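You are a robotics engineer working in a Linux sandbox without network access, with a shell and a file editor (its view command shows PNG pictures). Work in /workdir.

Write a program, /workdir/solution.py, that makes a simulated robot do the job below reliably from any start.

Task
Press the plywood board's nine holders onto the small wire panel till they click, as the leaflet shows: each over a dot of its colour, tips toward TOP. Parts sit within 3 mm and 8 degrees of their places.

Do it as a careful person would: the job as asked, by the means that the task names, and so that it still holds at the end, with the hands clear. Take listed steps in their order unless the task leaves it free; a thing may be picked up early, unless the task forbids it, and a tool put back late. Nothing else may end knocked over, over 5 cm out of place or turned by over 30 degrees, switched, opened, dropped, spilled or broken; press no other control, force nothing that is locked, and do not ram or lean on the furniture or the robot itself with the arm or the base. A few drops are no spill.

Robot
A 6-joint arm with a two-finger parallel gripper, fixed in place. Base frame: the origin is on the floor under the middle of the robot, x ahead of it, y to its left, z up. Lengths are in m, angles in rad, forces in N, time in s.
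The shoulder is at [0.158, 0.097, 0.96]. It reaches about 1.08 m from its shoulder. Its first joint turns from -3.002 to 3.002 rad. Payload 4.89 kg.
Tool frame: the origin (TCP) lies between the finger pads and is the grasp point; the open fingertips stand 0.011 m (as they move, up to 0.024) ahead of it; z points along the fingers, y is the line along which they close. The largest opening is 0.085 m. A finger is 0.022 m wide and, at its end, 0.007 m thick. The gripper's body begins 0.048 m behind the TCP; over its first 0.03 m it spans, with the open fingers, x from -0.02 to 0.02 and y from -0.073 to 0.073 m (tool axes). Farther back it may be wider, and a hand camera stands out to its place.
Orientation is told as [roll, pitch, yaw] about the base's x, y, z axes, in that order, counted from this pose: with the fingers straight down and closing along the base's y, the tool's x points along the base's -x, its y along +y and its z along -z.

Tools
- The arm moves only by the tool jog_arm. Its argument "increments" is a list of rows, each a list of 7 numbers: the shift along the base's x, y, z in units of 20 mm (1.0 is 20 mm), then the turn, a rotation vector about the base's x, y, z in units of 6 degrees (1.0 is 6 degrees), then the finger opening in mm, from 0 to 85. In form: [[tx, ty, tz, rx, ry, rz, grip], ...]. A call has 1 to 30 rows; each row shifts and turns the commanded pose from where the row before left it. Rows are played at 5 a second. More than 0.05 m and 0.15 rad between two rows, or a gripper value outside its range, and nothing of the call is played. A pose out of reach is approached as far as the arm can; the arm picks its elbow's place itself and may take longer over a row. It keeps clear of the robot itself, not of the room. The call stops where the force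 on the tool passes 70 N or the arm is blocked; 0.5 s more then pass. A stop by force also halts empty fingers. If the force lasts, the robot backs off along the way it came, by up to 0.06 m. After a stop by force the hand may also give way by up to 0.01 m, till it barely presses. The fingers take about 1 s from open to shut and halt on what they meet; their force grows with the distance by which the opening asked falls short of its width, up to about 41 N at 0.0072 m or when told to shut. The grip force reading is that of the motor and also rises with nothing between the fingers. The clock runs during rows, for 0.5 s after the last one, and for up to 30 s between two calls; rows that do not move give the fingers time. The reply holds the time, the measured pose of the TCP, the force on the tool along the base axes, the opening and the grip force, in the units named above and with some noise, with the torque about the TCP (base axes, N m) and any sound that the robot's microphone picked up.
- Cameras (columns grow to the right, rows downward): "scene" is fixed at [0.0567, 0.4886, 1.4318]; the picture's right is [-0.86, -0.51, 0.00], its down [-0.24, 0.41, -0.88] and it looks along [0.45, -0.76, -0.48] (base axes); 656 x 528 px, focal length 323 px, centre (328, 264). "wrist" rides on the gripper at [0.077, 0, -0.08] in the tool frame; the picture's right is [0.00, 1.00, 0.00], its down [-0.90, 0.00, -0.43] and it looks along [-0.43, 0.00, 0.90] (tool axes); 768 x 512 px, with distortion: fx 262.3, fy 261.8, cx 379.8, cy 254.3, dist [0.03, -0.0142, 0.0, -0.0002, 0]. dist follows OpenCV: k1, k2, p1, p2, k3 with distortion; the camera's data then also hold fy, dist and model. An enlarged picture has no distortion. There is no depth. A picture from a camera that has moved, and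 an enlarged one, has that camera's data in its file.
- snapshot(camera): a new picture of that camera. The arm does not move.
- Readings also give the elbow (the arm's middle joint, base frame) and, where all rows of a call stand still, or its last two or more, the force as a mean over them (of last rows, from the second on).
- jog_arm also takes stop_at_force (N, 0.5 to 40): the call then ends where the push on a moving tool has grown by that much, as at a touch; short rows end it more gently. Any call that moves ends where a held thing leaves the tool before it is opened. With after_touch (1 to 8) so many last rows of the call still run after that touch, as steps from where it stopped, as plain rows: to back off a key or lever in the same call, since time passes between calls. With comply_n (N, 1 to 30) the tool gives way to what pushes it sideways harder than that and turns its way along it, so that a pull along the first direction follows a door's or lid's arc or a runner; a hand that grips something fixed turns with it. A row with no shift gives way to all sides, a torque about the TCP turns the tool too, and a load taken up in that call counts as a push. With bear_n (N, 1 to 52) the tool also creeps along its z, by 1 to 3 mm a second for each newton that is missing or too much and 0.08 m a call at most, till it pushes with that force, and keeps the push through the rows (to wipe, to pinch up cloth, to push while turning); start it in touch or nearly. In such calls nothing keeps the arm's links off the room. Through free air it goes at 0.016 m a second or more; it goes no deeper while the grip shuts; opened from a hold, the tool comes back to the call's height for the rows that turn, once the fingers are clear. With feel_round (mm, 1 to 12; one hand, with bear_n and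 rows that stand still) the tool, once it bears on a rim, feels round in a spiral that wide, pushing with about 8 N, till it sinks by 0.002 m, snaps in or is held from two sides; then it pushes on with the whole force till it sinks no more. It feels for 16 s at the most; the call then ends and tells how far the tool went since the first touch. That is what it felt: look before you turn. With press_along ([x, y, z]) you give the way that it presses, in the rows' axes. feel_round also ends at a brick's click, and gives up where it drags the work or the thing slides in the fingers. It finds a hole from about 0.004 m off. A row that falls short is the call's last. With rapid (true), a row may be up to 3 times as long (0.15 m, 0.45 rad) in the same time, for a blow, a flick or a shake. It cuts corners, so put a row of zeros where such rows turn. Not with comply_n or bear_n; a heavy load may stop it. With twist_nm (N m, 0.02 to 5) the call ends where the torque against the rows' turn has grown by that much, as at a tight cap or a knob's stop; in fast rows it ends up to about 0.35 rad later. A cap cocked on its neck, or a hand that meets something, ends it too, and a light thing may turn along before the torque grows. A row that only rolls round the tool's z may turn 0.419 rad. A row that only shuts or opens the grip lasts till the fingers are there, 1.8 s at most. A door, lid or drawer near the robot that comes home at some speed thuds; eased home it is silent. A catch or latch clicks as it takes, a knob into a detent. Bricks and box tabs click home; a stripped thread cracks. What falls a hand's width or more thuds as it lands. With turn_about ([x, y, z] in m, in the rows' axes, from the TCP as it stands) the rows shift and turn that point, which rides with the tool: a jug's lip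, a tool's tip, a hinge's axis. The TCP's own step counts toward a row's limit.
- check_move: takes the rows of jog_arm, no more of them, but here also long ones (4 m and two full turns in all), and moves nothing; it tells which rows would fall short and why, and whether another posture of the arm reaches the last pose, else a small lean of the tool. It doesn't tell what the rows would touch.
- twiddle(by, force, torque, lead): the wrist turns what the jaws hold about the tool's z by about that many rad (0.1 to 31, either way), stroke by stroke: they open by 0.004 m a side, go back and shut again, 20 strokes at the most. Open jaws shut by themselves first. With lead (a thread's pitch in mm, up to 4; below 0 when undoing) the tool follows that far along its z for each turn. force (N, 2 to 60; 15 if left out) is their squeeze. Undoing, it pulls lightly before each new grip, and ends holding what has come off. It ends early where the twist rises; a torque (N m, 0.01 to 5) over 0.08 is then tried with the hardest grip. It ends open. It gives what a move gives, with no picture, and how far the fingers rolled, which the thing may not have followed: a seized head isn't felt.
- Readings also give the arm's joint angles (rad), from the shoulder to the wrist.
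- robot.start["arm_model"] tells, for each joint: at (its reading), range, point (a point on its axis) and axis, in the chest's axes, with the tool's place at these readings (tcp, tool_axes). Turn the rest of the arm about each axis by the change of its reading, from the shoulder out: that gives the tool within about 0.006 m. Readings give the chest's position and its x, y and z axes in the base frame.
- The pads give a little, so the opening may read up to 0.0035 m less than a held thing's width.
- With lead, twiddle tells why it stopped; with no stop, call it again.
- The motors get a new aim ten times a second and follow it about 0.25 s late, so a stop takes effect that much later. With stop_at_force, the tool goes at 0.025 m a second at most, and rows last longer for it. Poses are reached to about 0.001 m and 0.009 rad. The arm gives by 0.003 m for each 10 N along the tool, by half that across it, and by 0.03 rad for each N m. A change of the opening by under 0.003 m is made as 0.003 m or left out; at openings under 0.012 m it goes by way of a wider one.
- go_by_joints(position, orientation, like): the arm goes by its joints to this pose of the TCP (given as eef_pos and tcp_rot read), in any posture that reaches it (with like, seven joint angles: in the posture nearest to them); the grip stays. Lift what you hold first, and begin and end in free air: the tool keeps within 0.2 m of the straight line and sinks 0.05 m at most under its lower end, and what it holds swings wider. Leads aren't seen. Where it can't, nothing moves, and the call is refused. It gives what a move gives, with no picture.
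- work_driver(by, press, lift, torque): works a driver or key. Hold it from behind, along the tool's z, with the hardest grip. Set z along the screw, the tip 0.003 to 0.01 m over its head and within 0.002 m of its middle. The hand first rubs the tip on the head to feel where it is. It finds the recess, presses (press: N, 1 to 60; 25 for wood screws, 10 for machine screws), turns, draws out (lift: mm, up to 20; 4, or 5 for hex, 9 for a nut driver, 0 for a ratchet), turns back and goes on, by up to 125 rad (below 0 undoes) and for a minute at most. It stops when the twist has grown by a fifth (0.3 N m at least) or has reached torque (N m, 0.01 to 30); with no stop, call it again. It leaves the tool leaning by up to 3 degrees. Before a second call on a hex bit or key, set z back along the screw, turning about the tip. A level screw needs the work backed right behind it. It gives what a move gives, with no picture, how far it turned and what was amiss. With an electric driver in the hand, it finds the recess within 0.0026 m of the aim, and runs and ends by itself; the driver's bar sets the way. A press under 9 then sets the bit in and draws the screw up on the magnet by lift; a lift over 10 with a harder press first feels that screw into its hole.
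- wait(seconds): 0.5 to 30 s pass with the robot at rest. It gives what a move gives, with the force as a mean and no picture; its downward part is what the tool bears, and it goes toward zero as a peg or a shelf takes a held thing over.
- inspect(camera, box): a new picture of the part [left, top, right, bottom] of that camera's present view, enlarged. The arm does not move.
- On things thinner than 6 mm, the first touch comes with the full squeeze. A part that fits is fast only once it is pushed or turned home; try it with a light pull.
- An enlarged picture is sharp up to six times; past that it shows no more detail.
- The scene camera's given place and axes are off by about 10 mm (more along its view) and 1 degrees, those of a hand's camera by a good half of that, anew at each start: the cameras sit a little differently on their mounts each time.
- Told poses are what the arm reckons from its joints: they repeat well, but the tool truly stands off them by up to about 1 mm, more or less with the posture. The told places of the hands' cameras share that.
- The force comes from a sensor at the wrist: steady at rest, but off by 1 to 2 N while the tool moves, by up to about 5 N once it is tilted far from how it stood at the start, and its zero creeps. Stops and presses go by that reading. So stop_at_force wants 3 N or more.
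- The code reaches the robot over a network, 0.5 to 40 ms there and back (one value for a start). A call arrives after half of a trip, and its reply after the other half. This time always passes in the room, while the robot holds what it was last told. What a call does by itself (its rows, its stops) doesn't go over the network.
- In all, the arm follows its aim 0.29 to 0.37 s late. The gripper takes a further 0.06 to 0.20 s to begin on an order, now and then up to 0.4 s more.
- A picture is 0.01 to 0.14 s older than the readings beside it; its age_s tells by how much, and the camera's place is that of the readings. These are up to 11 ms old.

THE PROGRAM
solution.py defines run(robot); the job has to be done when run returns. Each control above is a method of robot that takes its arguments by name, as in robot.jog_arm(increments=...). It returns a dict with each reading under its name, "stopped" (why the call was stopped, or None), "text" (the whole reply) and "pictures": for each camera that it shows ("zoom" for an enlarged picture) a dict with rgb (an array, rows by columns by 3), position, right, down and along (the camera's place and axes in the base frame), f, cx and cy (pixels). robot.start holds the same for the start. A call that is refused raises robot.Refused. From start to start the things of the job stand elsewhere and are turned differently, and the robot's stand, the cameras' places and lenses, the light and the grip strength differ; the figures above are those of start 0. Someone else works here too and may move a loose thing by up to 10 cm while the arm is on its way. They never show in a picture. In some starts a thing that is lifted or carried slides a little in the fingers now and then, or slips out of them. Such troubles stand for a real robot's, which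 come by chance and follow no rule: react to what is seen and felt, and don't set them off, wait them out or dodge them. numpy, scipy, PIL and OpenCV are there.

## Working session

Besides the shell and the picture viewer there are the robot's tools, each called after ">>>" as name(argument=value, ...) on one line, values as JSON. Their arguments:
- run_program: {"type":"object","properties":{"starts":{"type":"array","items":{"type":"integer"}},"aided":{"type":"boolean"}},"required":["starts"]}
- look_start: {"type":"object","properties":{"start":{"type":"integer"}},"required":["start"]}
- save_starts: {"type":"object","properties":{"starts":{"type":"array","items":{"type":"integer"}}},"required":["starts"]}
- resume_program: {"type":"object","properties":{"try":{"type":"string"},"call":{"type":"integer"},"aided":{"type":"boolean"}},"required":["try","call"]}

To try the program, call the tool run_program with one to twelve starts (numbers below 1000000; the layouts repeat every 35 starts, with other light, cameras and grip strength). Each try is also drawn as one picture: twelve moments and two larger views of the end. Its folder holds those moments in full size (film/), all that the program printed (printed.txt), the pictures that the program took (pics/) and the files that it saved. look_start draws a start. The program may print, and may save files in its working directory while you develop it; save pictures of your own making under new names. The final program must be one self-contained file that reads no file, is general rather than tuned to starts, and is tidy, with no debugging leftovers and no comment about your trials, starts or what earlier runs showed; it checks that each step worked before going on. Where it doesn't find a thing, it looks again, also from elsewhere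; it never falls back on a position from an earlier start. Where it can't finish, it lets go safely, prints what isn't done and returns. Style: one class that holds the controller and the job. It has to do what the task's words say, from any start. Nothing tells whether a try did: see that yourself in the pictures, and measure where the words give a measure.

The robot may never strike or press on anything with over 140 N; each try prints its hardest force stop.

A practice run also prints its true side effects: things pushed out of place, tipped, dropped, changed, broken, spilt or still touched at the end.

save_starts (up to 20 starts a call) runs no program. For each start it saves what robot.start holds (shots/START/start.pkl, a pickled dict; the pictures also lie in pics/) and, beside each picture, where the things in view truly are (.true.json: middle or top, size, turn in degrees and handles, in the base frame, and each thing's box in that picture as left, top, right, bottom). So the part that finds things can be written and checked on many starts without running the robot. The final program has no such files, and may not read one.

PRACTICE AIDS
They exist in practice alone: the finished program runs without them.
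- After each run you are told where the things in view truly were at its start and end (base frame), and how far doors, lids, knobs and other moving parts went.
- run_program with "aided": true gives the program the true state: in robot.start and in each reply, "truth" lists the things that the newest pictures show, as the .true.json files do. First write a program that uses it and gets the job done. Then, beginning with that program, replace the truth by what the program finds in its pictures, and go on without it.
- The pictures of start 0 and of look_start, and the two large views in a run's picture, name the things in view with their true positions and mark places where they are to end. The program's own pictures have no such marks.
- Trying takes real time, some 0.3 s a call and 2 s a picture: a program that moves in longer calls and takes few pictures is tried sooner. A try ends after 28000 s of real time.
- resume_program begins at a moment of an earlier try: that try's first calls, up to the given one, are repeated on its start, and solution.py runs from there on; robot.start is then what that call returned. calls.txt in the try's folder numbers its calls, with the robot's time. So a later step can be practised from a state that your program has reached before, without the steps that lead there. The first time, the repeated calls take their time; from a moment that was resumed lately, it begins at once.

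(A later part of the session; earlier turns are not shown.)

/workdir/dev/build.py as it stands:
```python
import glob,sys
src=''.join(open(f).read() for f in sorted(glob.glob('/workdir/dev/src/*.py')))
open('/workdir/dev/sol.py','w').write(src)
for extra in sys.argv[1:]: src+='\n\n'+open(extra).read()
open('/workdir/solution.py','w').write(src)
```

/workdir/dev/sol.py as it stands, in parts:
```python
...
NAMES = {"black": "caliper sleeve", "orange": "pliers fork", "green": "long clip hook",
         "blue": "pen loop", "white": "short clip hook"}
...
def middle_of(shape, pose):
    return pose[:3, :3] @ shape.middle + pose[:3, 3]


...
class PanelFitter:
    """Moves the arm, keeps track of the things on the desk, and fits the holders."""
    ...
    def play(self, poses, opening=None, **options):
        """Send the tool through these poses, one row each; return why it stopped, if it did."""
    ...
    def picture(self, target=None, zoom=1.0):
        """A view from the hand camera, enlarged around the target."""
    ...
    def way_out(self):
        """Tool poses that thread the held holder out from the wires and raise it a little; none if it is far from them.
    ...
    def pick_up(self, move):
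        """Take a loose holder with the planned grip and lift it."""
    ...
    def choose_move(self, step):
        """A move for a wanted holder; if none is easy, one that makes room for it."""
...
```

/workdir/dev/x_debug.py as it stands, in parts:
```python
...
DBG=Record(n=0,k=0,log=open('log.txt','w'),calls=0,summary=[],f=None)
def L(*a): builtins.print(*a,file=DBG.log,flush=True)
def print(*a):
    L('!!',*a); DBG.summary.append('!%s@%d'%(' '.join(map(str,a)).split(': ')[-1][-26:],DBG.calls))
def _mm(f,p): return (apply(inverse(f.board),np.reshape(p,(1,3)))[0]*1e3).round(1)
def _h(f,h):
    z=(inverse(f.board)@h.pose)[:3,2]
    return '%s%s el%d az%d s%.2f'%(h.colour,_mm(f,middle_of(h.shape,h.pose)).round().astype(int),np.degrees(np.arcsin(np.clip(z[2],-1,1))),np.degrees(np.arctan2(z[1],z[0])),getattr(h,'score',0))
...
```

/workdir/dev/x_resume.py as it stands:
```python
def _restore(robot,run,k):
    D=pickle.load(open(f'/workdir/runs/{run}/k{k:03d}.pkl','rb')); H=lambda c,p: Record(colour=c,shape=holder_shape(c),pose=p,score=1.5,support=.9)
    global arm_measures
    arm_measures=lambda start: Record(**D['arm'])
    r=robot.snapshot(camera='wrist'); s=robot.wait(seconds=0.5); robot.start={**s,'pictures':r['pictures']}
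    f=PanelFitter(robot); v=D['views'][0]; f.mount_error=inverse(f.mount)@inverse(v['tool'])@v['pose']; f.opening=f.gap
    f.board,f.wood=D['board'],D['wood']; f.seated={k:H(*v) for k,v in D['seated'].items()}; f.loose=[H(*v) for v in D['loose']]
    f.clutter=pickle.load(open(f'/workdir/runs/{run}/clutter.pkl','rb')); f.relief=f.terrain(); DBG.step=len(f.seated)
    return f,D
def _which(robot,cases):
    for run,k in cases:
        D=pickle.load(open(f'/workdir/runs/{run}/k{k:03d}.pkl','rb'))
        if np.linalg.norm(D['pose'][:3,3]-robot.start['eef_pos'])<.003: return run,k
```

```bash
cd /workdir; cat dev/src/40_pictures.py dev/src/50_seeing.py | head -c 29000
```

```text
# ---------------------------------------------------------------- pictures

def project(view, points):
    """Pixels (column, row) and depths of points."""
    local = (points - view.pose[:3, 3]) @ view.pose[:3, :3]
    depth = np.maximum(local[..., 2:], 1e-3)
    return local[..., :2] / depth * view.focal + view.centre, depth[..., 0]


def rays(view, pixels):
    """Directions through pixels, scaled to a depth of one."""
    flat = (pixels - view.centre) / view.focal
    return np.concatenate([flat, np.ones_like(flat[..., :1])], -1) @ view.pose[:3, :3].T


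def within(view, pixels, margin=0):
    return ((pixels >= margin) & (pixels <= np.array(view.rgb.shape[1::-1]) - 1 - margin)).all(-1)


def sample(image, pixels):
    """The image's values at pixels of any arrangement, interpolated."""
    flat = pixels.reshape(-1, 2).astype(np.float32)
    table = np.resize(flat, (len(flat) // 1024 + 1, 1024, 2))
    values = cv2.remap(image, table, None, cv2.INTER_LINEAR, borderMode=cv2.BORDER_REPLICATE)
    return values.reshape(-1, *image.shape[2:])[:len(flat)].reshape(pixels.shape[:-1] + image.shape[2:])


def blurred(image, sigma):
    return cv2.GaussianBlur(image.astype(np.float32), (0, 0), sigma)


def find_panel(view):
    """The board's pose from the leaflet's pattern of coloured dots, or None."""
    red, green, blue = np.moveaxis(np.log(blurred(view.rgb, 0.7) + 15), -1, 0)
    masks = {"green": green - np.maximum(red, blue) > 0.13,
             "blue": (blue - red > 0.35) & (blue - green > 0.1),
             "orange": (red - green > 0.27) & (red - blue > 0.75)}
    brightness = blurred(green, 1.0)
    names = [step[0] for step in LEAFLET]
    over_dot = DOTS[:, None] + grid(*[np.array([-8, -4, 4, 8]) * MM] * 2, [0.0])
    beside_dot = DOTS[:, None] + grid([-PITCH / 2, PITCH / 2], [-PITCH / 2, PITCH / 2], [0.0])
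    best, found = 4.5, None
    for colour in ("blue", "green"):
        first, second = DOTS[[name == colour for name in names]]
        spots = []
        for sigma in (1.5, 3.5):
            _, _, stats, middles = cv2.connectedComponentsWithStats(np.uint8(blurred(masks[colour], sigma) > 0.25))
            spots += list(middles[1:][np.argsort(-stats[1:, cv2.CC_STAT_AREA])[:15]])
        ways = [way / -way[2] for way in rays(view, np.reshape(spots, (-1, 2))) if way[2] < -0.2]
        for a, b in ((a, b) for a in ways for b in ways):
            height = np.linalg.norm(second - first) / (np.linalg.norm(b - a) + 1e-9)
            if not 0.1 < height < 0.75:
                continue
            board = frame(view.pose[:3, 3] + height * a) @ spin(np.arctan2(*(b - a)[1::-1])) @ frame(-first)
            pixels = project(view, apply(board, over_dot))[0]
            sheet = np.median(sample(brightness, project(view, apply(board, beside_dot))[0]), axis=1)
            lighter = np.median(sample(brightness, pixels), axis=1) - sheet
            score = 0.0
            for k in np.flatnonzero(within(view, pixels).all(1)):
                columns, rows = np.round(pixels[k]).astype(int).T
                if names[k] in masks:
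                    score += min(1.0, 2.5 * masks[names[k]][rows, columns].mean())
                else:
                    score += 0.5 * (lighter[k] > 0.02 if names[k] == "white" else lighter[k] < -0.1)
            if score > best:
                best, found = score, board
    return found


def dot_centres(view, board):
    """The dots that the view shows near where the board's pose puts them: places and pixels."""
    angles = np.arange(72) * np.pi / 36
    spokes = np.stack([np.cos(angles), np.sin(angles), 0 * angles], -1)
    radii = np.arange(5, 19, 0.1) * MM
    shifts = grid(*[np.arange(-4, 4.1, 0.25) * MM] * 2, [0.0])
    image, places, pixels = blurred(view.rgb, 0.6), [], []
    for place in DOTS:
        along = project(view, apply(board, place + spokes[:, None] * radii[:, None]))[0]
        if not within(view, along).all():
            continue
        colours = sample(image, along)
        contrast = unit(np.median(colours[:, :40], axis=(0, 1)) - np.median(colours[:, -10:], axis=(0, 1)))
        drop = -ndimage.gaussian_filter1d(colours @ contrast, 2.0, axis=1, order=1)
        rim = spokes * radii[40 + drop[:, 40:].argmax(1), None]
        miss = np.linalg.norm(rim - shifts[:, None], axis=-1) - DOT_RADIUS
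        guess = shifts[np.exp(-(miss / (0.5 * MM)) ** 2).sum(1).argmax()]
        circle = least_squares(lambda c: (np.linalg.norm(rim[:, :2] - c[:2], axis=1) - c[2]) / MM,
                               [guess[0], guess[1], DOT_RADIUS], loss="cauchy", f_scale=0.15, x_scale=MM)
        on_rim = abs(circle.fun) < 0.3
        if on_rim.mean() > 0.4 and np.linalg.norm(spokes[on_rim].mean(0)) < 0.4:
            places.append(place)
            pixels.append(project(view, apply(board, place[None] + [*circle.x[:2], 0.0]))[0][0])
    return np.reshape(places, (-1, 3)), np.reshape(pixels, (-1, 2))


def calibrate(sightings, board):
    """The camera's offset on its mount and the level board's pose, from (view, places, pixels)."""
    def poses(x):
        return frame(x[:3], turn(x[3:6])), shifted(board, x[6:9]) @ spin(x[9])

    def misses(x):
        offset, moved = poses(x)
        rows = [x[:3] / (16 * MM), x[3:6] / (1.3 * DEG)]
        for view, places, pixels in sightings:
            trial = Record(pose=view.told @ offset, focal=view.focal, centre=view.centre)
            rows.append((project(trial, apply(moved, places))[0] - pixels).ravel())
        return np.concatenate(rows)

    fit = least_squares(misses, np.zeros(10), loss="soft_l1", f_scale=0.4, x_scale=MM)
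    return *poses(fit.x), np.median(abs(fit.fun[6:]))



# ---------------------------------------------------------------- finding the holders

def sections(boxes):
    """The corners of boxes, cut into lengths of at most 50 mm."""
    pieces = []
    for low, high in boxes:
        counts = np.ceil((high - low) / (50 * MM))
        pieces += [corners(low + np.array([k, k + 1]) * (high - low) / counts) for k in grid(*map(np.arange, counts))]
    return np.array(pieces)


RIM_PIECES, BRACKET_PIECES, BORDER_PIECES, WIRE_PIECES = map(sections, (WOOD[1:], BRACKETS, BORDER, WIRES))
PLYWOOD_PIECES, SHEET_PIECES = sections(WOOD[:1]), sections([box(-149, 149, -76, 76, 0, 1)])
DOT_PIECES = DOTS[:, None] + DOT_RADIUS * turn(np.outer(np.arange(16) * np.pi / 8, UP))[:, 0]
FIXTURE_PLANES = np.array([face_planes(corners(b)) for b in WOOD + BRACKETS + BORDER])


def paint(view, pose, pieces, grow=0):
    """The pixels that convex pieces cover, and those up to `grow` pixels away."""
    mask = np.zeros(view.rgb.shape[:2], np.uint8)
    for piece in pieces:
        pixels, depth = project(view, apply(pose, piece))
        if depth.min() > 5 * MM:
            cv2.fillConvexPoly(mask, cv2.convexHull(np.int32(pixels * 16)), 1, shift=4)
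    return cv2.dilate(mask, np.ones((2 * round(grow) + 1,) * 2, np.uint8)) > 0


def tints(rgb):
    """For each pixel its lightness, its red over green and its green over blue, as logarithms."""
    red, green, blue = np.moveaxis(np.log(blurred(rgb, 0.8) + 12), -1, 0)
    return np.stack([(red + green + blue) / 3, red - green, green - blue], -1)


def wood_tint(views, board):
    """The tint of the plywood beside the panel."""
    places = apply(board, grid(np.r_[-0.29:-0.16:0.008, 0.165:0.29:0.008], np.r_[-0.085:0.09:0.008], [0.0]))
    seen = [(view, project(view, places)[0]) for view in views]
    return np.median(np.vstack([sample(tints(view.rgb), pixels[within(view, pixels)]) for view, pixels in seen]), axis=0)


def sort_pixels(view, board, wood):
    """Give the view masks of the wood, of each holder's colour and of the things whose places are known."""
    light, red, yellow = np.moveaxis(tints(view.rgb) - wood, -1, 0)
    fingers = [on_both_fingers(corners(b), view.gap).reshape(2, 8, 3) for b in FINGER_BOXES + LINK_BOXES]
    view.hand = paint(view, view.tool, [*np.vstack(fingers), *sections(BODY_BOXES[:1])], view.focal / 130)
    woody = (abs(red) < 0.2) & (yellow > -0.13) & (yellow < 0.45) & ~view.hand
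    light -= np.median(light[woody]) if woody.mean() > 0.03 else 0.0
    grey = (red < 0.03) & (red > -0.3) & (yellow < -0.15) & (red + yellow > -0.75)
    view.colours = {"orange": (red + 0.12 * light > 0.18) & (yellow > 0.15), "green": (red < -0.35) & (yellow > 0.05),
                    "blue": (red < -0.35) & (yellow < -0.45), "white": grey & (light > -0.8)}
    coloured = view.colours["orange"] | view.colours["green"] | view.colours["blue"]
    view.colours["black"] = (grey & (light < -0.55)) | ((light < -1.55) & ~coloured)
    view.wood, view.shaded = woody & (light > -1.15), light < -0.4
    view.tawny = red + 0.5 * yellow + 0.15 * light > 0.08
    view.scale = view.focal / (view.pose[2, 3] - board[2, 3]) * MM
    view.rim, view.plywood = paint(view, board, RIM_PIECES), paint(view, board, PLYWOOD_PIECES)
    view.brackets, view.sheet = paint(view, board, BRACKET_PIECES, view.scale), paint(view, board, SHEET_PIECES)
    view.border = view.brackets | paint(view, board, BORDER_PIECES, view.scale)
    view.wires = paint(view, board, WIRE_PIECES, 0.6 * view.scale)
    view.dots = {colour: paint(view, board, DOT_PIECES[[step[0] == colour for step in LEAFLET]], view.scale)
                 for colour in NAMES}
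    view.tone = blurred(np.sqrt(view.rgb + 8.0), 1.0)
    paleness = light - 3.5 * (red + yellow)
    bare = view.sheet & grey & ~view.wires & ~view.border & ~view.hand & ~np.any(list(view.dots.values()), axis=0)
    paleness -= np.median(paleness[bare]) if bare.mean() > 0.02 else 1.0
    view.pale, view.dull = paleness > 0.22, (paleness < 0.1) & (paleness > -0.35)


def evidence(view, colour, known, off_board=False):
    """For each pixel: 1 if it shows a loose holder of this colour, -1 if there is none, else 0."""
    shown = view.colours[colour] & ~view.dots[colour]
    empty = view.wood & ~(view.plywood if off_board else view.rim) & ~view.rim
    if colour == "orange":
        empty &= ~view.tawny
    if colour == "black":
        shown &= ~view.brackets & ~(view.border & view.colours["white"])
    if colour == "white":
        shown &= (view.pale | ~view.sheet) & ~view.wires & ~view.border
    empty |= view.sheet & view.colours["white"] & ~view.border & (view.dull & ~view.wires if colour == "white" else True)
    for other in ("orange", "green", "blue"):
        empty |= view.dots[other] & view.colours[other] & (other != colour)
    unclear = view.hand.copy()
    for holder in known:
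        unclear |= paint(view, holder.pose, holder.shape.pieces, 0.3 * view.scale)
    mirrored = view.shaded & view.wood & (colour == "black")
    return np.select([unclear, shown, empty & mirrored, empty], [0, 1, -0.2, -1]).astype(np.float32)


def likely_places(views, maps, board, area):
    """Places in an area of the board's frame where the views agree on a patch of a holder's size."""
    cell = 2.5 * MM
    xs, ys = (np.arange(low, high, cell) for low, high in area.T)
    points = apply(board, grid(xs, ys, np.arange(-3, 28, 6) * MM))
    votes = []
    for view, marks in zip(views, maps):
        pixels = project(view, points)[0]
        votes.append(sample(marks, pixels) * within(view, pixels))
    yes, no = np.maximum(votes, 0).sum(0), np.maximum(np.negative(votes), 0).sum(0)
    solid = ((yes > 1.5) & (no < 0.25 * yes)).reshape(len(xs), len(ys), -1)
    depth = np.minimum(solid.sum(2), 3) / 3
    patch = ndimage.uniform_filter(depth, 6) - ndimage.uniform_filter(depth, 22)
    peaks = np.argwhere((patch == ndimage.maximum_filter(patch, 9)) & (patch > 0.15))
    places = []
    for i, j in sorted(peaks, key=lambda peak: -patch[tuple(peak)]):
        near = solid[max(i - 2, 0):i + 3, max(j - 2, 0):j + 3].sum((0, 1)) + 1e-3
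        place = np.array([xs[i], ys[j], np.average(np.arange(-3, 28, 6) * MM, weights=near)])
        if all(np.linalg.norm(place - other) > 12 * MM for other in places):
            places.append(place)
    return apply(board, np.reshape(places, (-1, 3)))


def leverage(view, points, pixels, normals, centre):
    """How far points move along normals in the picture when a body shifts and turns about its centre."""
    outward = dot(normals, pixels - view.centre)[..., None] / view.focal
    pull = np.concatenate([normals, -outward], -1) @ view.pose[:3, :3].T
    return np.concatenate([pull, np.cross(points - centre, pull)], -1)


def nudged(pose, centre, step):
    """The pose(s) shifted by step[:3] and turned by step[3:6] about the centre."""
    return frame(centre + step[..., :3], turn(step[..., 3:6])) @ frame(-centre) @ pose


def middle_of(shape, pose):
    return pose[:3, :3] @ shape.middle + pose[:3, 3]


def apart(shape, first, second):
    """How far a holder's corners lie from each other in two poses, at most."""
    return abs(apply(first, shape.corners) - apply(second, shape.corners)).max()


def trial_poses(shape, place):
    """Poses all round a place: lying on any side, propped up, upright and upside down."""
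    lying = Rotation.from_euler("zyz", grid(np.arange(0, 360, 45), [70, 90, 110], np.arange(0, 360, 40)), True)
    standing = Rotation.from_euler("zyz", grid([0], [0, 180], np.arange(0, 360, 30)), True)
    axes = np.concatenate([lying.as_matrix(), standing.as_matrix()])
    return np.concatenate([frame(place - axes @ anchor, axes) for anchor in (shape.weight_centre, 8 * MM * UP)])


def squeeze_in(shape, poses, views, maps, keep):
    """Move the poses till the holder lies within its colour in all views; return those that fit best."""
    fields = []
    for marks in maps:
        barred, unshown = (cv2.distanceTransform(np.uint8(mask), cv2.DIST_L2, 5) for mask in (marks < -0.5, marks <= 0))
        distance = blurred(0.7 * np.minimum(barred, 200) + 0.3 * np.minimum(unshown, 200), 1.0)
        fields.append(np.dstack([distance, *np.gradient(distance)[::-1]]))
    for round_ in range(15):
        points, centre = apply(poses, shape.probes), apply(poses, shape.middle[None])
        curvature, slope, cost = np.diag([1, 1, 1, 2e-4, 2e-4, 2e-4]) * 0.5, 0.0, 0.0
        for view, field in zip(views, fields):
            pixels, depth = project(view, points)
            values = sample(field, pixels) * within(view, pixels)[..., None]
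            miss = values[..., 0] * depth / view.focal
            rows = leverage(view, points, pixels, values[..., 1:], centre)
            weighted = np.swapaxes(rows / (1 + (miss[..., None] / (4 * MM)) ** 2), 1, 2)
            curvature, slope = curvature + weighted @ rows, slope + weighted @ miss[..., None]
            cost += np.minimum(miss, 3 * MM).mean(1)
        poses = nudged(poses, centre[:, 0], -1.3 * np.linalg.solve(curvature, slope)[..., 0])
        poses = poses[np.argsort(cost)[:max(keep, int(len(poses) * (1 if round_ < 3 else 0.8)))]]
    return poses


def distinct(shape, poses, count):
    """The first few poses that differ from each other."""
    poses, chosen = np.array(poses), []
    while len(poses) and len(chosen) < count:
        chosen.append(poses[0])
        twins = apply(poses[0] @ spin(np.array([0, np.pi * shape.symmetric])), shape.probes)
        poses = poses[abs(apply(poses, shape.probes)[:, None] - twins).max((2, 3)).min(1) > 4 * MM]
    return chosen


def edge_search(view, points, directions, reach, offset):
    """Look across predicted edges: their pixels and normals, the way to the best edge near, and strengths."""
    pixels, depth = project(view, points)
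    along = unit(project(view, points + 0.1 * MM * directions)[0] - pixels)
    normals = along[:, ::-1] * [1, -1]
    pixel_size = depth.mean() / view.focal
    count = int(2 * reach / pixel_size) + 2
    steps = np.arange(-count, count + 1) / 2
    line = (pixels + offset / pixel_size)[:, None] + normals[:, None] * steps[:, None]
    profile = sum(sample(view.tone, line + k * along[:, None]) for k in (-1.5, 0, 1.5)) / 3
    strength = 2 * np.linalg.norm(np.gradient(profile, axis=1), axis=2)
    peak = (strength[:, 1:-1] >= strength[:, :-2]) & (strength[:, 1:-1] >= strength[:, 2:])
    merit = strength[:, 1:-1] * peak * np.exp(-(steps[1:-1] * pixel_size / reach) ** 2)
    best = merit.argmax(1)
    return pixels, normals, steps[1:-1][best] * pixel_size, merit[np.arange(len(best)), best]


def visible_edges(shape, pose, view, board, others):
    """Points on the holder's edges that the view can show, and the edges' directions."""
    eye = view.pose[:3, 3]
    own_eye = apply(inverse(pose), eye[None])[0]
    seen = ~blocked(shape.planes, shape.edges, own_eye) & (abs(shape.directions @ unit(own_eye)) < 0.95)
    points, directions = apply(pose, shape.edges[seen]), shape.directions[seen] @ pose[:3, :3].T
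    pixels = project(view, points)[0]
    seen = within(view, pixels, 4) & (sample(np.uint8(view.hand), pixels) == 0)
    for planes, place in [(FIXTURE_PLANES, shifted(board, -MM * UP))] + [(o.shape.planes, o.pose) for o in others]:
        seen &= ~blocked(planes, apply(inverse(place), points), apply(inverse(place), eye[None])[0])
    return points[seen], directions[seen]


def snap_to_edges(shape, pose, views, board, others, reaches, stiffness=np.zeros((6, 6))):
    """Refine a pose on the edges in the views; also return the share of its edges that they show.

    The stiffness ties the pose to where it began.  Of several views each may be a little off.
    """
    size = 6 + 2 * len(views)
    prior = np.diag(np.r_[np.zeros(6), np.full(size - 6, 3.0 if len(views) > 1 else 1e6)])
    prior[:6, :6] = stiffness
    damping = np.diag(np.r_[0.05, 0.05, 0.05, 1e-5, 1e-5, 1e-5, np.zeros(size - 6)])
    moved, support = np.zeros(size), 0.0
    for reach in reaches:
        centre, rows, misses, strengths = middle_of(shape, pose), [], [], []
        for k, view in enumerate(views):
            points, directions = visible_edges(shape, pose, view, board, others)
            if len(points) > 10:
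                own = slice(6 + 2 * k, 8 + 2 * k)
                pixels, normals, miss, strength = edge_search(view, points, directions, reach, moved[own])
                row = np.zeros((len(points), size))
                row[:, :6], row[:, own] = leverage(view, points, pixels, normals, centre), normals
                rows.append(row), misses.append(miss), strengths.append(np.minimum(strength / 0.5, 1))
        if not rows:
            return pose, 0.0
        rows, misses, strengths, step = np.vstack(rows), np.hstack(misses), np.hstack(strengths), np.zeros(size)
        for _ in range(4):
            weighted = rows.T * strengths / (1 + ((misses - rows @ step) / (reach / 3)) ** 2)
            step = np.linalg.solve(weighted @ rows + prior + damping, weighted @ misses - prior @ moved)
        pose, moved = nudged(pose, centre, step), moved + step
        support = np.mean(strengths * np.exp(-((misses - rows @ step) / (0.6 * MM)) ** 2))
    return pose, support


def overlap(shape, pose, views, maps):
    """How well the holder's outline matches its colour's patches: 1 if perfectly."""
    gain = area = 0.0
    for view, marks in zip(views, maps):
        covered = paint(view, pose, shape.pieces)
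        width = 2 * round(1.2 * view.scale) + 1
        around = (cv2.dilate(np.uint8(covered), np.ones((2 * width + 1,) * 2, np.uint8)) > 0) & ~ndimage.binary_fill_holes(covered)
        gain += (marks[covered].sum() - np.maximum(marks[around], 0).sum()) / view.scale ** 2
        area += (0.3 * covered.sum() + 0.7 * abs(marks[covered]).sum()) / view.scale ** 2
    return gain / (area + 1e-6)


def off_the_ground(shape, pose, board):
    """A penalty for a pose that floats above the board and the desk, or sinks into them."""
    gap = headroom(BARE_BOARD, apply(inverse(board) @ pose, shape.edges))
    return float(np.clip((max(gap.min(), -np.percentile(gap, 4)) - 1.5 * MM) / (20 * MM), 0, 0.25))


def cropped(view, place, radius):
    """The part of a view around a place."""
    pixel, depth = project(view, place)
    low, high = (np.maximum(pixel + sign * radius * view.focal / depth, 0).astype(int) for sign in (-1, 1))
    window = np.s_[low[1]:high[1], low[0]:high[0]]

    def cut(value):
        if isinstance(value, dict):
            return {key: cut(item) for key, item in value.items()}
        return value[window] if np.shape(value)[:2] == view.rgb.shape[:2] else value

    return Record(**{**cut(vars(view)), "centre": view.centre - low})


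def on_plywood(board, place):
    return bool((abs(apply(inverse(board), place[None])[0, :2] - [0.0, 0.004]) < [0.294, 0.094]).all())


def fit_holder(colour, place, views, board, known, thorough):
    """The holder of this colour that best explains the views around a place."""
    shape = holder_shape(colour)
    views = [cropped(view, place, shape.height + 12 * MM) for view in views if within(view, project(view, place)[0], 8)]
    others = [h for h in known if np.linalg.norm(h.pose[:3, 3] - place) < 0.11]
    maps = [evidence(view, colour, others, not on_plywood(board, place)) for view in views]
    best = np.argsort([-(marks > 0).sum() / view.scale for view, marks in zip(views, maps)])[:4]
    views, maps = [views[k] for k in best], [maps[k] for k in best]
    if len(views) < 2:
        return None
    poses = distinct(shape, squeeze_in(shape, trial_poses(shape, place), views, maps, 250), 40)
    poses.sort(key=lambda pose: off_the_ground(shape, pose, board) - overlap(shape, pose, views, maps))
    turned = squeeze_in(shape, poses[0] @ spin(np.arange(1, 4) * np.pi / 2), views, maps, 3)

    def best_of(starts):
        fits = []
        for start in starts:
            pose, support = snap_to_edges(shape, start, views, board, others, np.array([2.5, 2.0, 1.5, 1.1, 0.9]) * MM)
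            score = support + overlap(shape, pose, views, maps) - off_the_ground(shape, pose, board)
            fits.append(Record(colour=colour, shape=shape, pose=pose, support=support, score=score))
        return max(fits, key=lambda fit: fit.score + fit.support)

    fit = best_of(distinct(shape, [*poses[:7], *turned], 10))
    if not thorough or fit.score < 0.5:
        return fit
    if fit.support < 0.75:
        fit = best_of([fit.pose, *poses[7:]])
    if fit.support < 0.75:
        tumbled = frame(shape.middle, Rotation.create_group("O").as_matrix()) @ frame(-shape.middle)
        fit = best_of(distinct(shape, [fit.pose, *fit.pose @ tumbled], 24))
    steps = np.diag([3 * MM] * 3 + [15 * DEG] * 3)
    before = 0.0
    while before + 0.015 < fit.support < 0.8:
        before = fit.support
        fit = best_of([fit.pose, *nudged(fit.pose, middle_of(shape, fit.pose), np.vstack([steps, -steps]))])
    return fit


def distance_to(holder, place):
    return np.linalg.norm(apply(holder.pose, holder.shape.edges) - place, axis=1).min()


def find_holders(views, board, area, known, thorough=False):
    """The holders that the views show in an area of the board's frame, and doubtful ones."""
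    found, doubtful = [], []
    for colour in ("green", "orange", "blue", "white", "black"):
        maps = [evidence(view, colour, known + found) for view in views]
        for place in likely_places(views, maps, board, area)[:10]:
            if all(distance_to(holder, place) > 7 * MM for holder in found if holder.colour == colour):
                fit = fit_holder(colour, place, views, board, known + found, thorough)
                if fit:
                    (found if fit.score > 1.2 or (fit.support > 0.75 and fit.score > 0.9) else doubtful).append(fit)
    return found, doubtful


# ---------------------------------------------------------------- measuring in a single view

def tied(direction):
    """A stiffness that keeps a pose from moving along a direction which one view can't judge."""
    stiffness = np.diag([0.05, 0.05, 0.05, 4e-4, 4e-4, 4e-4])
    stiffness[:3, :3] += 8 * np.outer(direction, direction)
    return stiffness


def sight(view, board, holder, pose, others, slides=None, direction=None):
    """Where a view shows a holder that is expected at a pose, or moved from there by one of some slides."""
    shape, centre = holder.shape, middle_of(holder.shape, pose)
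    ray = unit(centre - view.pose[:3, 3])
    if slides is None:
        across = unit(np.cross(ray, view.pose[:3, :2].T))
        slides = np.pad(grid([-MM, 0, MM], [-MM, 0, MM]) @ across, ((0, 0), (0, 3)))
    stiffness = tied(ray if direction is None else direction)
    fits = [snap_to_edges(shape, start, [view], board, others, np.array([1.2, 0.9, 0.7]) * MM, stiffness)
            for start in nudged(pose, centre, slides)]
    marks = evidence(view, holder.colour, others, True)
    fits = [Record(pose=pose, support=support, score=support + 0.5 * overlap(shape, pose, [view], [marks]))
            for pose, support in sorted(fits, key=lambda fit: -fit[1])[:8]]
    return max(fits, key=lambda fit: fit.score)


def sight_in_hand(view, board, holder):
    """Where a view shows the held holder, which may have slid and turned between the pads."""
    expected = view.tool @ holder.in_hand
    x, y, z = view.tool[:3, :3].T
    best = sight(view, board, holder, expected, [])
    sunk = dot(middle_of(holder.shape, best.pose) - middle_of(holder.shape, expected), z)
    if sunk > 0.7 * MM:  # one view can't tell a slide from a shift across the fingers; a slide is likelier
        best = sight(view, board, holder, expected, [], np.outer([2, 3, 4], np.r_[sunk * z, 0, 0, 0]), x)
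    for angles, doubt in (([0], 0.06), (np.arange(-28, 29, 4) * DEG, 0.12)):
        if best.support < 0.88 - doubt:
            shift, angle = grid(np.arange(-6, 16, 1.5) * MM, angles).T
            slid = sight(view, board, holder, expected, [], np.hstack([np.outer(shift, z), np.outer(angle, y)]), x)
            best = slid if slid.score > best.score + doubt else best
    return best


def sight_wires(view, board, holders, crossing):
    """The board's pose as the wires around a crossing show it, and how clearly they show."""
    along_x = grid(np.arange(-140, 141, 2.5) * MM, np.arange(-1, 2) * PITCH, [11.5 * MM])
    along_y = grid(np.arange(-3, 4) * PITCH, np.arange(-68, 69, 2.5) * MM, [8.5 * MM])
    middles, directions = np.vstack([along_x, along_y]), np.repeat(np.eye(3)[:2], [len(along_x), len(along_y)], 0)
    aside = 1.5 * MM * unit(np.cross(directions, apply(inverse(board), view.pose[None, :3, 3]) - middles))
    wires = Record(edges=np.vstack([middles + aside, middles - aside]), directions=np.vstack([directions] * 2),
                   planes=FIXTURE_PLANES, middle=crossing + 10 * MM * UP)
    stiffness = np.diag([0.05, 0.05, 0.5, 10.0, 10.0, 1e-3])
    return max((snap_to_edges(wires, shifted(board, shift), [view], board, holders, np.array([1.2, 0.8, 0.6]) * MM, stiffness)
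                for shift in grid(*[np.arange(-2, 3, 2) * MM] * 2, [0.0])), key=lambda fit: fit[1])


# ---------------------------------------------------------------- the other things on the desk

def beside_board(points, margin):
    """Which points of the board's frame lie behind the board or beyond its ends."""
    return ((abs(points[:, 0]) > 0.3 + margin) | (points[:, 1] > 0.104 + margin)) & (points[:, 1] > -0.1)


def tall_things(views, board):
    """Points on tall things, in the board's frame, from three views taken side by side."""
    eye = views[0].pose[:3, 3]
    right = unit(views[2].pose[:3, 3] - eye)
    down = unit(np.cross(views[0].pose[:3, 2], right))
    level = Record(pose=frame(eye, np.stack([right, down, np.cross(right, down)], -1)),
                   focal=views[0].focal, centre=views[0].centre)
    ways = rays(level, np.dstack(np.indices(views[0].rgb.shape[:2])[::-1]))
    images = [sample(view.rgb, project(view, view.pose[:3, 3] + ways)[0]) for view in views]
    matcher = cv2.StereoSGBM_create(0, 96, 5, P1=600, P2=4800, disp12MaxDiff=1, uniquenessRatio=15,
                                    speckleWindowSize=400, speckleRange=1, mode=cv2.STEREO_SGBM_MODE_HH)
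    rough, fine = (level.focal * np.linalg.norm(views[k].pose[:3, 3] - eye)
                   / np.maximum(matcher.compute(images[0], images[k]) / 16, 1) for k in (1, 2))
    agreed = ndimage.binary_opening((abs(rough - fine) < 0.05 * fine) & (fine < 1.0), iterations=2)
    points = apply(inverse(board), eye + ways[agreed] * fine[agreed, None])
    return points[(points[:, 2] > 35 * MM) & beside_board(points, 25 * MM)]


def low_things(views, board, holders):
    """Points, in the board's frame, on top of the space around it through which no view shows wood."""
    free = []
    for view in views:
        mask = view.wood | view.plywood | view.rim
        for holder in holders:
            mask |= paint(view, holder.pose, holder.shape.pieces, 3 * view.scale)
        free.append(np.float32(mask & ~view.hand))
    columns = grid(np.arange(-0.45, 0.45, MM), np.arange(-0.1, 0.25, MM), [-7 * MM])
    columns = columns[beside_board(columns, 4 * MM)]
    tops, rising = np.full(len(columns), np.nan), np.arange(len(columns))
    for level in range(8):
        seen = clear = 0
        for vi
```

```bash
cd /workdir; cat dev/src/40_pictures.py dev/src/50_seeing.py | tail -c +29001; ls runs; ls runs/017_start5; cat runs/017_start5/log.txt; cat runs/017_start5/calls.txt | tail -60 | cut -c1-220
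```

```text
ew, mask in zip(views, free):
            pixels = project(view, apply(board, columns[rising] + level * 4 * MM * UP))[0]
            shown = within(view, pixels) & (sample(np.uint8(view.hand), pixels) == 0)
            seen, clear = seen + shown, clear + shown * sample(mask, pixels)
        solid = (seen >= 2) & (clear < 0.5)
        tops[rising[solid]] = (level + 1) * 4 * MM
        rising = rising[solid | (level < 3)]  # the lowest levels may overhang, as a scale's plate does
    return (columns + np.outer(tops, UP))[np.isfinite(tops)]
002_start1
003_start0
004_start0
005_start0
005_start1
005_start2
005_start3
005_start4
005_start5
005_start6
005_start7
005_start8
005_start9
006_start4
007_start0
007_start5
008_start0
008_start1
008_start2
008_start3
008_start6
008_start7
008_start8
008_start9
009_start3
010_start1
010_start3
011_start0
011_start1
011_start2
011_start3
011_start4
011_start5
012_start0
012_start2
012_start4
012_start5
012_start6
012_start7
013_start1
013_start3
013_start6
013_start7
013_start8
013_start9
014_start10
014_start11
014_start12
014_start13
014_start14
014_start15
014_start16
014_start17
014_start18
014_start19
015_start14
015_start15
015_start16
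015_start17
015_start37
015_start5
016_start14
016_start15
016_start16
016_start17
016_start37
016_start5
017_start5
calls.txt
d000.jpg
d000.pkl
film
film.png
log.txt
pics
printed.txt
solution.py
w006.jpg
w006.pkl
w011.jpg
w011.pkl
w014.jpg
w014.pkl
w020.jpg
w020.pkl
w024.jpg
w024.pkl
!! zero [0.5 0.2 0.3]
 t382 call 3 stand orange[89 24 17] el25 az-89 s1.50 c2.59 m0.38 axy w5 o14 lean 19>45 at[200  44]
PANEL {'name': 'small wire panel', 'centre': [0.375, -0.616, 0.879], 'size': [0.298, 0.152, 0.006], 'yaw': -135.0, 'tilt': 0, 'foot_top_z': [0.876, 0.882]}
PANEL at [ 1.3  0.2 10.2] -135.0 0 [0.876, 0.882] call 6
   sight#0 free x1 sup 0.90 d [0.8 1.2 0.4] [ 0.3 -0.2 -0.4] gap 14.0 
   feel short 0.9 [ 0.  -0.7  0.6] F [-1.1  0.7 -0.2] 
   wires 0.85 [-0.2 -0.2 -0.8]
!! below [88.  23.7 -0.8] 0.85 [-0.8  0.7 -0.3]
PANEL at [ 1.3  0.2 20.2] -135.0 4 [0.876, 0.902] call 14
   wires 0.30 [-2.9 -0.6  0.9]
!! below [85.2 22.7  0.9] 0.30 [-0.4  0.2 -1.7]
PANEL at [ 2.7  0.2 20.2] -135.0 5 [0.876, 0.902] call 20
   wires 0.35 [-0.4  2.5  0.1]
!! below [89.8 28.2  0.1] 0.35 [-1.2  0.2 -3.2]
PANEL at [ 3.4  0.9 19.2] -135.0 4 [0.876, 0.901] call 24
   wires 0.33 [1.5 1.2 0.3]
!! below [89.1 28.5  0.3] 0.33 [-0.2 -0.1 -2.7]
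Traceback (most recent call last):
  File "solution.py", line 1949, in run
    try: _run(_Count(robot))
         ~~~~^^^^^^^^^^^^^^^
  File "solution.py", line 2008, in _run
    m=f.choose_move(DBG.step); print('zero',f.force_at_rest().round(2)); f.pick_up(m); f.put_down(m.place); f.look_closely(D['place'])
                                                                         ~~~~~~~~~^^^
  File "solution.py", line 1892, in w
    r=g(self,*a,**k)
  File "solution.py", line 1553, in pick_up
    self.free_from_wires()
    ~~~~~~~~~~~~~~~~~~~~^^
  File "solution.py", line 1584, in free_from_wires
    raise Setback("the holder is caught on the wires")
<run_path>.Setback: the holder is caught on the wires

185 320.9 s jog_arm
186 326.0 s jog_arm
187 326.0 s inspect
188 327.4 s jog_arm
189 328.7 s jog_arm
190 330.0 s jog_arm
191 333.4 s jog_arm
192 335.1 s jog_arm
193 337.0 s jog_arm
194 339.9 s jog_arm
195 339.9 s inspect
196 342.9 s jog_arm
197 342.9 s inspect
198 344.9 s jog_arm
199 344.9 s inspect
200 348.5 s jog_arm
201 350.2 s jog_arm
202 350.2 s inspect
203 351.7 s jog_arm
204 353.0 s jog_arm
205 356.9 s jog_arm
206 358.6 s jog_arm
207 360.6 s jog_arm
208 365.4 s jog_arm
209 367.1 s jog_arm
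210 368.6 s jog_arm
211 370.7 s jog_arm
212 370.7 s inspect
213 373.7 s jog_arm
214 373.7 s inspect
215 375.9 s jog_arm
216 375.9 s inspect
217 375.9 s snapshot
218 376.9 s wait
219 381.6 s jog_arm
220 383.2 s jog_arm
221 386.6 s jog_arm
222 386.6 s inspect
223 388.1 s jog_arm
224 389.4 s jog_arm
225 392.4 s jog_arm
226 394.4 s jog_arm
227 394.5 s inspect
228 396.4 s jog_arm
229 398.7 s jog_arm
230 398.7 s inspect
231 400.7 s jog_arm
232 403.2 s jog_arm
233 406.0 s jog_arm
234 407.9 s jog_arm
235 412.8 s jog_arm
236 412.8 s inspect
237 414.8 s jog_arm
238 418.1 s jog_arm
239 423.1 s jog_arm
240 423.1 s inspect
241 425.1 s jog_arm
242 427.8 s jog_arm
243 431.0 s jog_arm
244 432.9 s jog_arm
```

```bash
cd /workdir; cat dev/mont.py; python3 - <<'E'
import cv2,numpy as np
ims=[cv2.imread(f'runs/017_start5/{n}.jpg') for n in ('d000','w011','w014','w020')]
cv2.imwrite('v/a.jpg',np.vstack([np.hstack(ims[:2]),np.hstack(ims[2:])]))
print([i.shape for i in ims])
E
```

```text
import cv2,numpy as np,pickle
def pic(path):
    r=pickle.load(open(path,'rb')); return list(r['pictures'].values())[0]
def mont(ims,cols,out,scale=1.0):
    ims=[cv2.resize(i,None,fx=scale,fy=scale,interpolation=cv2.INTER_AREA) if scale!=1 else i for i in ims]
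    h=max(i.shape[0] for i in ims); w=max(i.shape[1] for i in ims)
    rows=(len(ims)+cols-1)//cols
    M=np.zeros((rows*h,cols*w,3),np.uint8)
    for k,i in enumerate(ims): M[k//cols*h:k//cols*h+i.shape[0],k%cols*w:k%cols*w+i.shape[1]]=i
    cv2.imwrite(out,M[...,::-1])
[(512, 768, 3), (512, 768, 3), (512, 768, 3), (512, 768, 3)]
```

View /workdir/v/a.jpg

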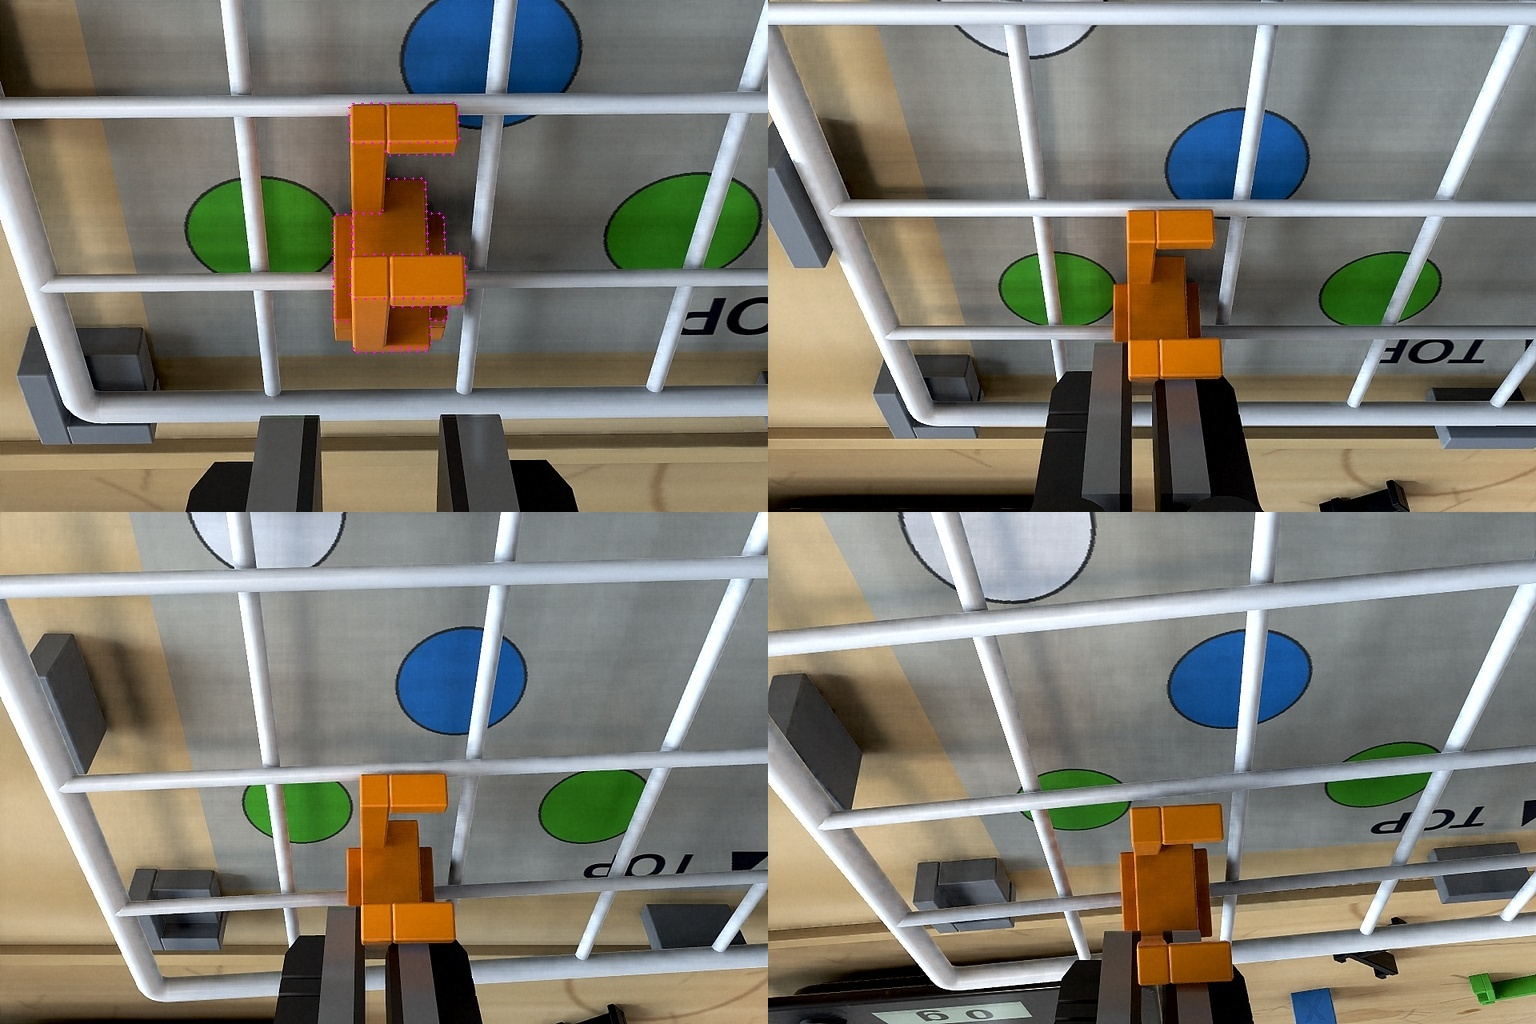

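```bash
cd /workdir; cat > /tmp/x.py <<'E'
def _truth(f,tag):
    v=f.picture(middle_of(f.held.shape,f.pose@f.held.in_hand),2.5); cv2.imwrite('w%03d.jpg'%DBG.calls,v.rgb[...,::-1])
    p=f.pose@f.held.in_hand; h=Record(colour=f.held.colour,shape=f.held.shape,pose=p)
    t=[t for t in DBG.truth if t['name']==NAMES[f.held.colour] and np.linalg.norm(np.array(t['centre'])-p[:3,3])<.06]
    q=[t for t in DBG.truth if t['name']=='small wire panel']
    L(tag,DBG.calls,_h(f,h),'true',[(_mm(f,np.array(a['centre'])),a.get('tilt'),a.get('yaw')) for a in t],'panel',[(_mm(f,np.array(a['centre'])),a.get('tilt')) for a in q],'F',np.round(f.reply['wrist_force'],1),'gap %.1f'%(f.gap*1e3))
def _free(f):
    way=f.way_out(); _truth(f,'start')
    for k in range(0,18,3):
        s=f.play(way[k:k+3],stop_at_force=8.0); _truth(f,'k%d %s'%(k,s))
PanelFitter.free_from_wires=_free
def _run(robot):
    f,D=_restore(robot,*_which(robot,[('016_start14',24),('016_start5',9),('016_start37',26)])); DBG.watch=False
    m=f.choose_move(DBG.step); f.pick_up(m); _truth(f,'end')
E
python3 dev/build.py dev/x_debug.py dev/x_watch.py dev/x_resume.py /tmp/x.py
```

```text
(no output)
```

>>> resume_program(try="016_start5", call=216, aided=true)

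```text
start 5: the program ran to its end; ended at 403 s after 24 calls; force stops 0; side effects: wp orange1 is still touched; picture: runs/018_start5/film.png
truly, at the start (base frame, m): caliper sleeve middle [0.574, -0.589, 0.869], turned 121.0 degrees; pliers fork middle [0.253, -0.754, 0.877], turned 133.0 degrees; long clip hook middle [0.509, -0.477, 0.877], turned -29.0 degrees; long clip hook middle [0.176, -0.658, 0.868], turned -130.0 degrees; pen loop middle [0.237, -0.875, 0.879], turned 50.0 degrees; pen loop middle [0.588, -0.465, 0.878], turned -166.0 degrees; short clip hook middle [0.651, -0.5, 0.869], turned 53.0 degrees; short clip hook middle [0.204, -0.77, 0.878], turned 123.0 degrees; short clip hook middle [0.153, -0.79, 0.878], turned -94.0 degrees
truly, at the end (base frame, m): caliper sleeve middle [0.479, -0.564, 0.884], turned -134.0 degrees; pliers fork middle [0.32, -0.689, 0.923], turned -53.0 degrees; long clip hook middle [0.509, -0.477, 0.877], turned -29.0 degrees; long clip hook middle [0.176, -0.658, 0.868], turned -130.0 degrees; pen loop middle [0.237, -0.875, 0.879], turned 50.0 degrees; pen loop middle [0.588, -0.465, 0.878], turned -166.0 degrees; short clip hook middle [0.651, -0.5, 0.869], turned 53.0 degrees; short clip hook middle [0.204, -0.77, 0.878], turned 123.0 degrees; short clip hook middle [0.153, -0.79, 0.878], turned -94.0 degrees; small wire panel middle [0.376, -0.616, 0.879], turned -135.0 degrees; tool panel project board middle [0.378, -0.619, 0.876], turned -135.0 degrees; printed hook middle [0.506, -0.74, 0.864], turned 175.0 degrees; bench scale tare button middle [0.335, -0.908, 0.879], slid to -0.0 (shut 0.0, open 0.002); thick printed peg middle [0.538, -0.672, 0.875], turned -135.0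 degrees; printed test cube middle [0.548, -0.81, 0.87], turned -120.0 degrees; bench scale middle [0.435, -0.93, 0.869], turned -135.0 degrees
truly, parts that move: bench scale tare button slides from 0 (shut) to 2 (open) mm: -0 at the start, -0 to -0 on the way, -0 at the end
seated 1 real 38 calls 24 rss 269 orau
```

```bash
cd /workdir; cat runs/018_start5/log.txt
```

```text
 t377 call 2 stand orange[89 24 17] el25 az-89 s1.50 c2.59 m0.38 axy w5 o14 lean 19>45 at[200  44]
PANEL {'name': 'small wire panel', 'centre': [0.375, -0.616, 0.879], 'size': [0.298, 0.152, 0.006], 'yaw': -135.0, 'tilt': 0, 'foot_top_z': [0.876, 0.882]}
PANEL at [ 1.3  0.2 10.2] -135.0 0 [0.876, 0.882] call 5
   sight#0 free x1 sup 0.92 d [0.6 0.9 0.3] [ 0.2  0.1 -0.3] gap 14.0 
   feel short 1.0 [-0.5  0.7 -0.6] F [-0.6  0.3 -0.1] 
start 10 orange[88 24 17] el26 az-89 s0.00 true [(array([87.7, 23.9, 17.2]), 64, -45.0)] panel [(array([ 1.3,  0.2, 10.2]), 0)] F [-0.9  0.5 -0.2] gap 4.8
k0 None 12 orange[87 21 20] el30 az-91 s0.00 true [(array([87. , 20.3, 21.2]), 59, -45.0)] panel [(array([ 1.3,  0.2, 10.2]), 0)] F [-0.4  0.7 -1. ] gap 4.8
PANEL at [ 0.6  0.9 10.2] -135.0 0 [0.876, 0.882] call 14
k3 None 14 orange[87 18 25] el35 az-93 s0.00 true [(array([87. , 17.5, 26.2]), 55, -44.0)] panel [(array([ 0.6,  0.9, 10.2]), 0)] F [-0.6  1.2 -0.4] gap 4.8
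k6 None 16 orange[89 17 27] el40 az-97 s0.00 true [(array([89.8, 16.1, 27.2]), 50, -49.0)] panel [(array([ 0.6,  0.9, 10.2]), 0)] F [-0.2  0.5  0.2] gap 4.8
k9 None 18 orange[92 12 30] el45 az-100 s0.00 true [(array([91.2, 11.8, 30.2]), 45, -53.0)] panel [(array([ 0.6,  0.9, 10.2]), 0)] F [-1.   0.2  0.1] gap 4.8
k12 None 20 orange[92 12 32] el45 az-100 s0.00 true [(array([91.9, 11.1, 32.2]), 45, -53.0)] panel [(array([ 0.6,  0.9, 10.2]), 0)] F [-0.8 -0.2  0.4] gap 4.8
k15 None 22 orange[92 14 34] el45 az-99 s0.00 true [(array([91.2, 13.3, 35.2]), 45, -53.0)] panel [(array([ 0.6,  0.9, 10.2]), 0)] F [ 0.   0.2 -0.6] gap 4.8
end 24 orange[92 14 53] el45 az-99 s0.00 true [(array([91.9, 12.5, 54.2]), 45, -53.0)] panel [(array([ 0.6,  0.9, 10.2]), 0)] F [-0.2  0.5  0. ] gap 4.8
```

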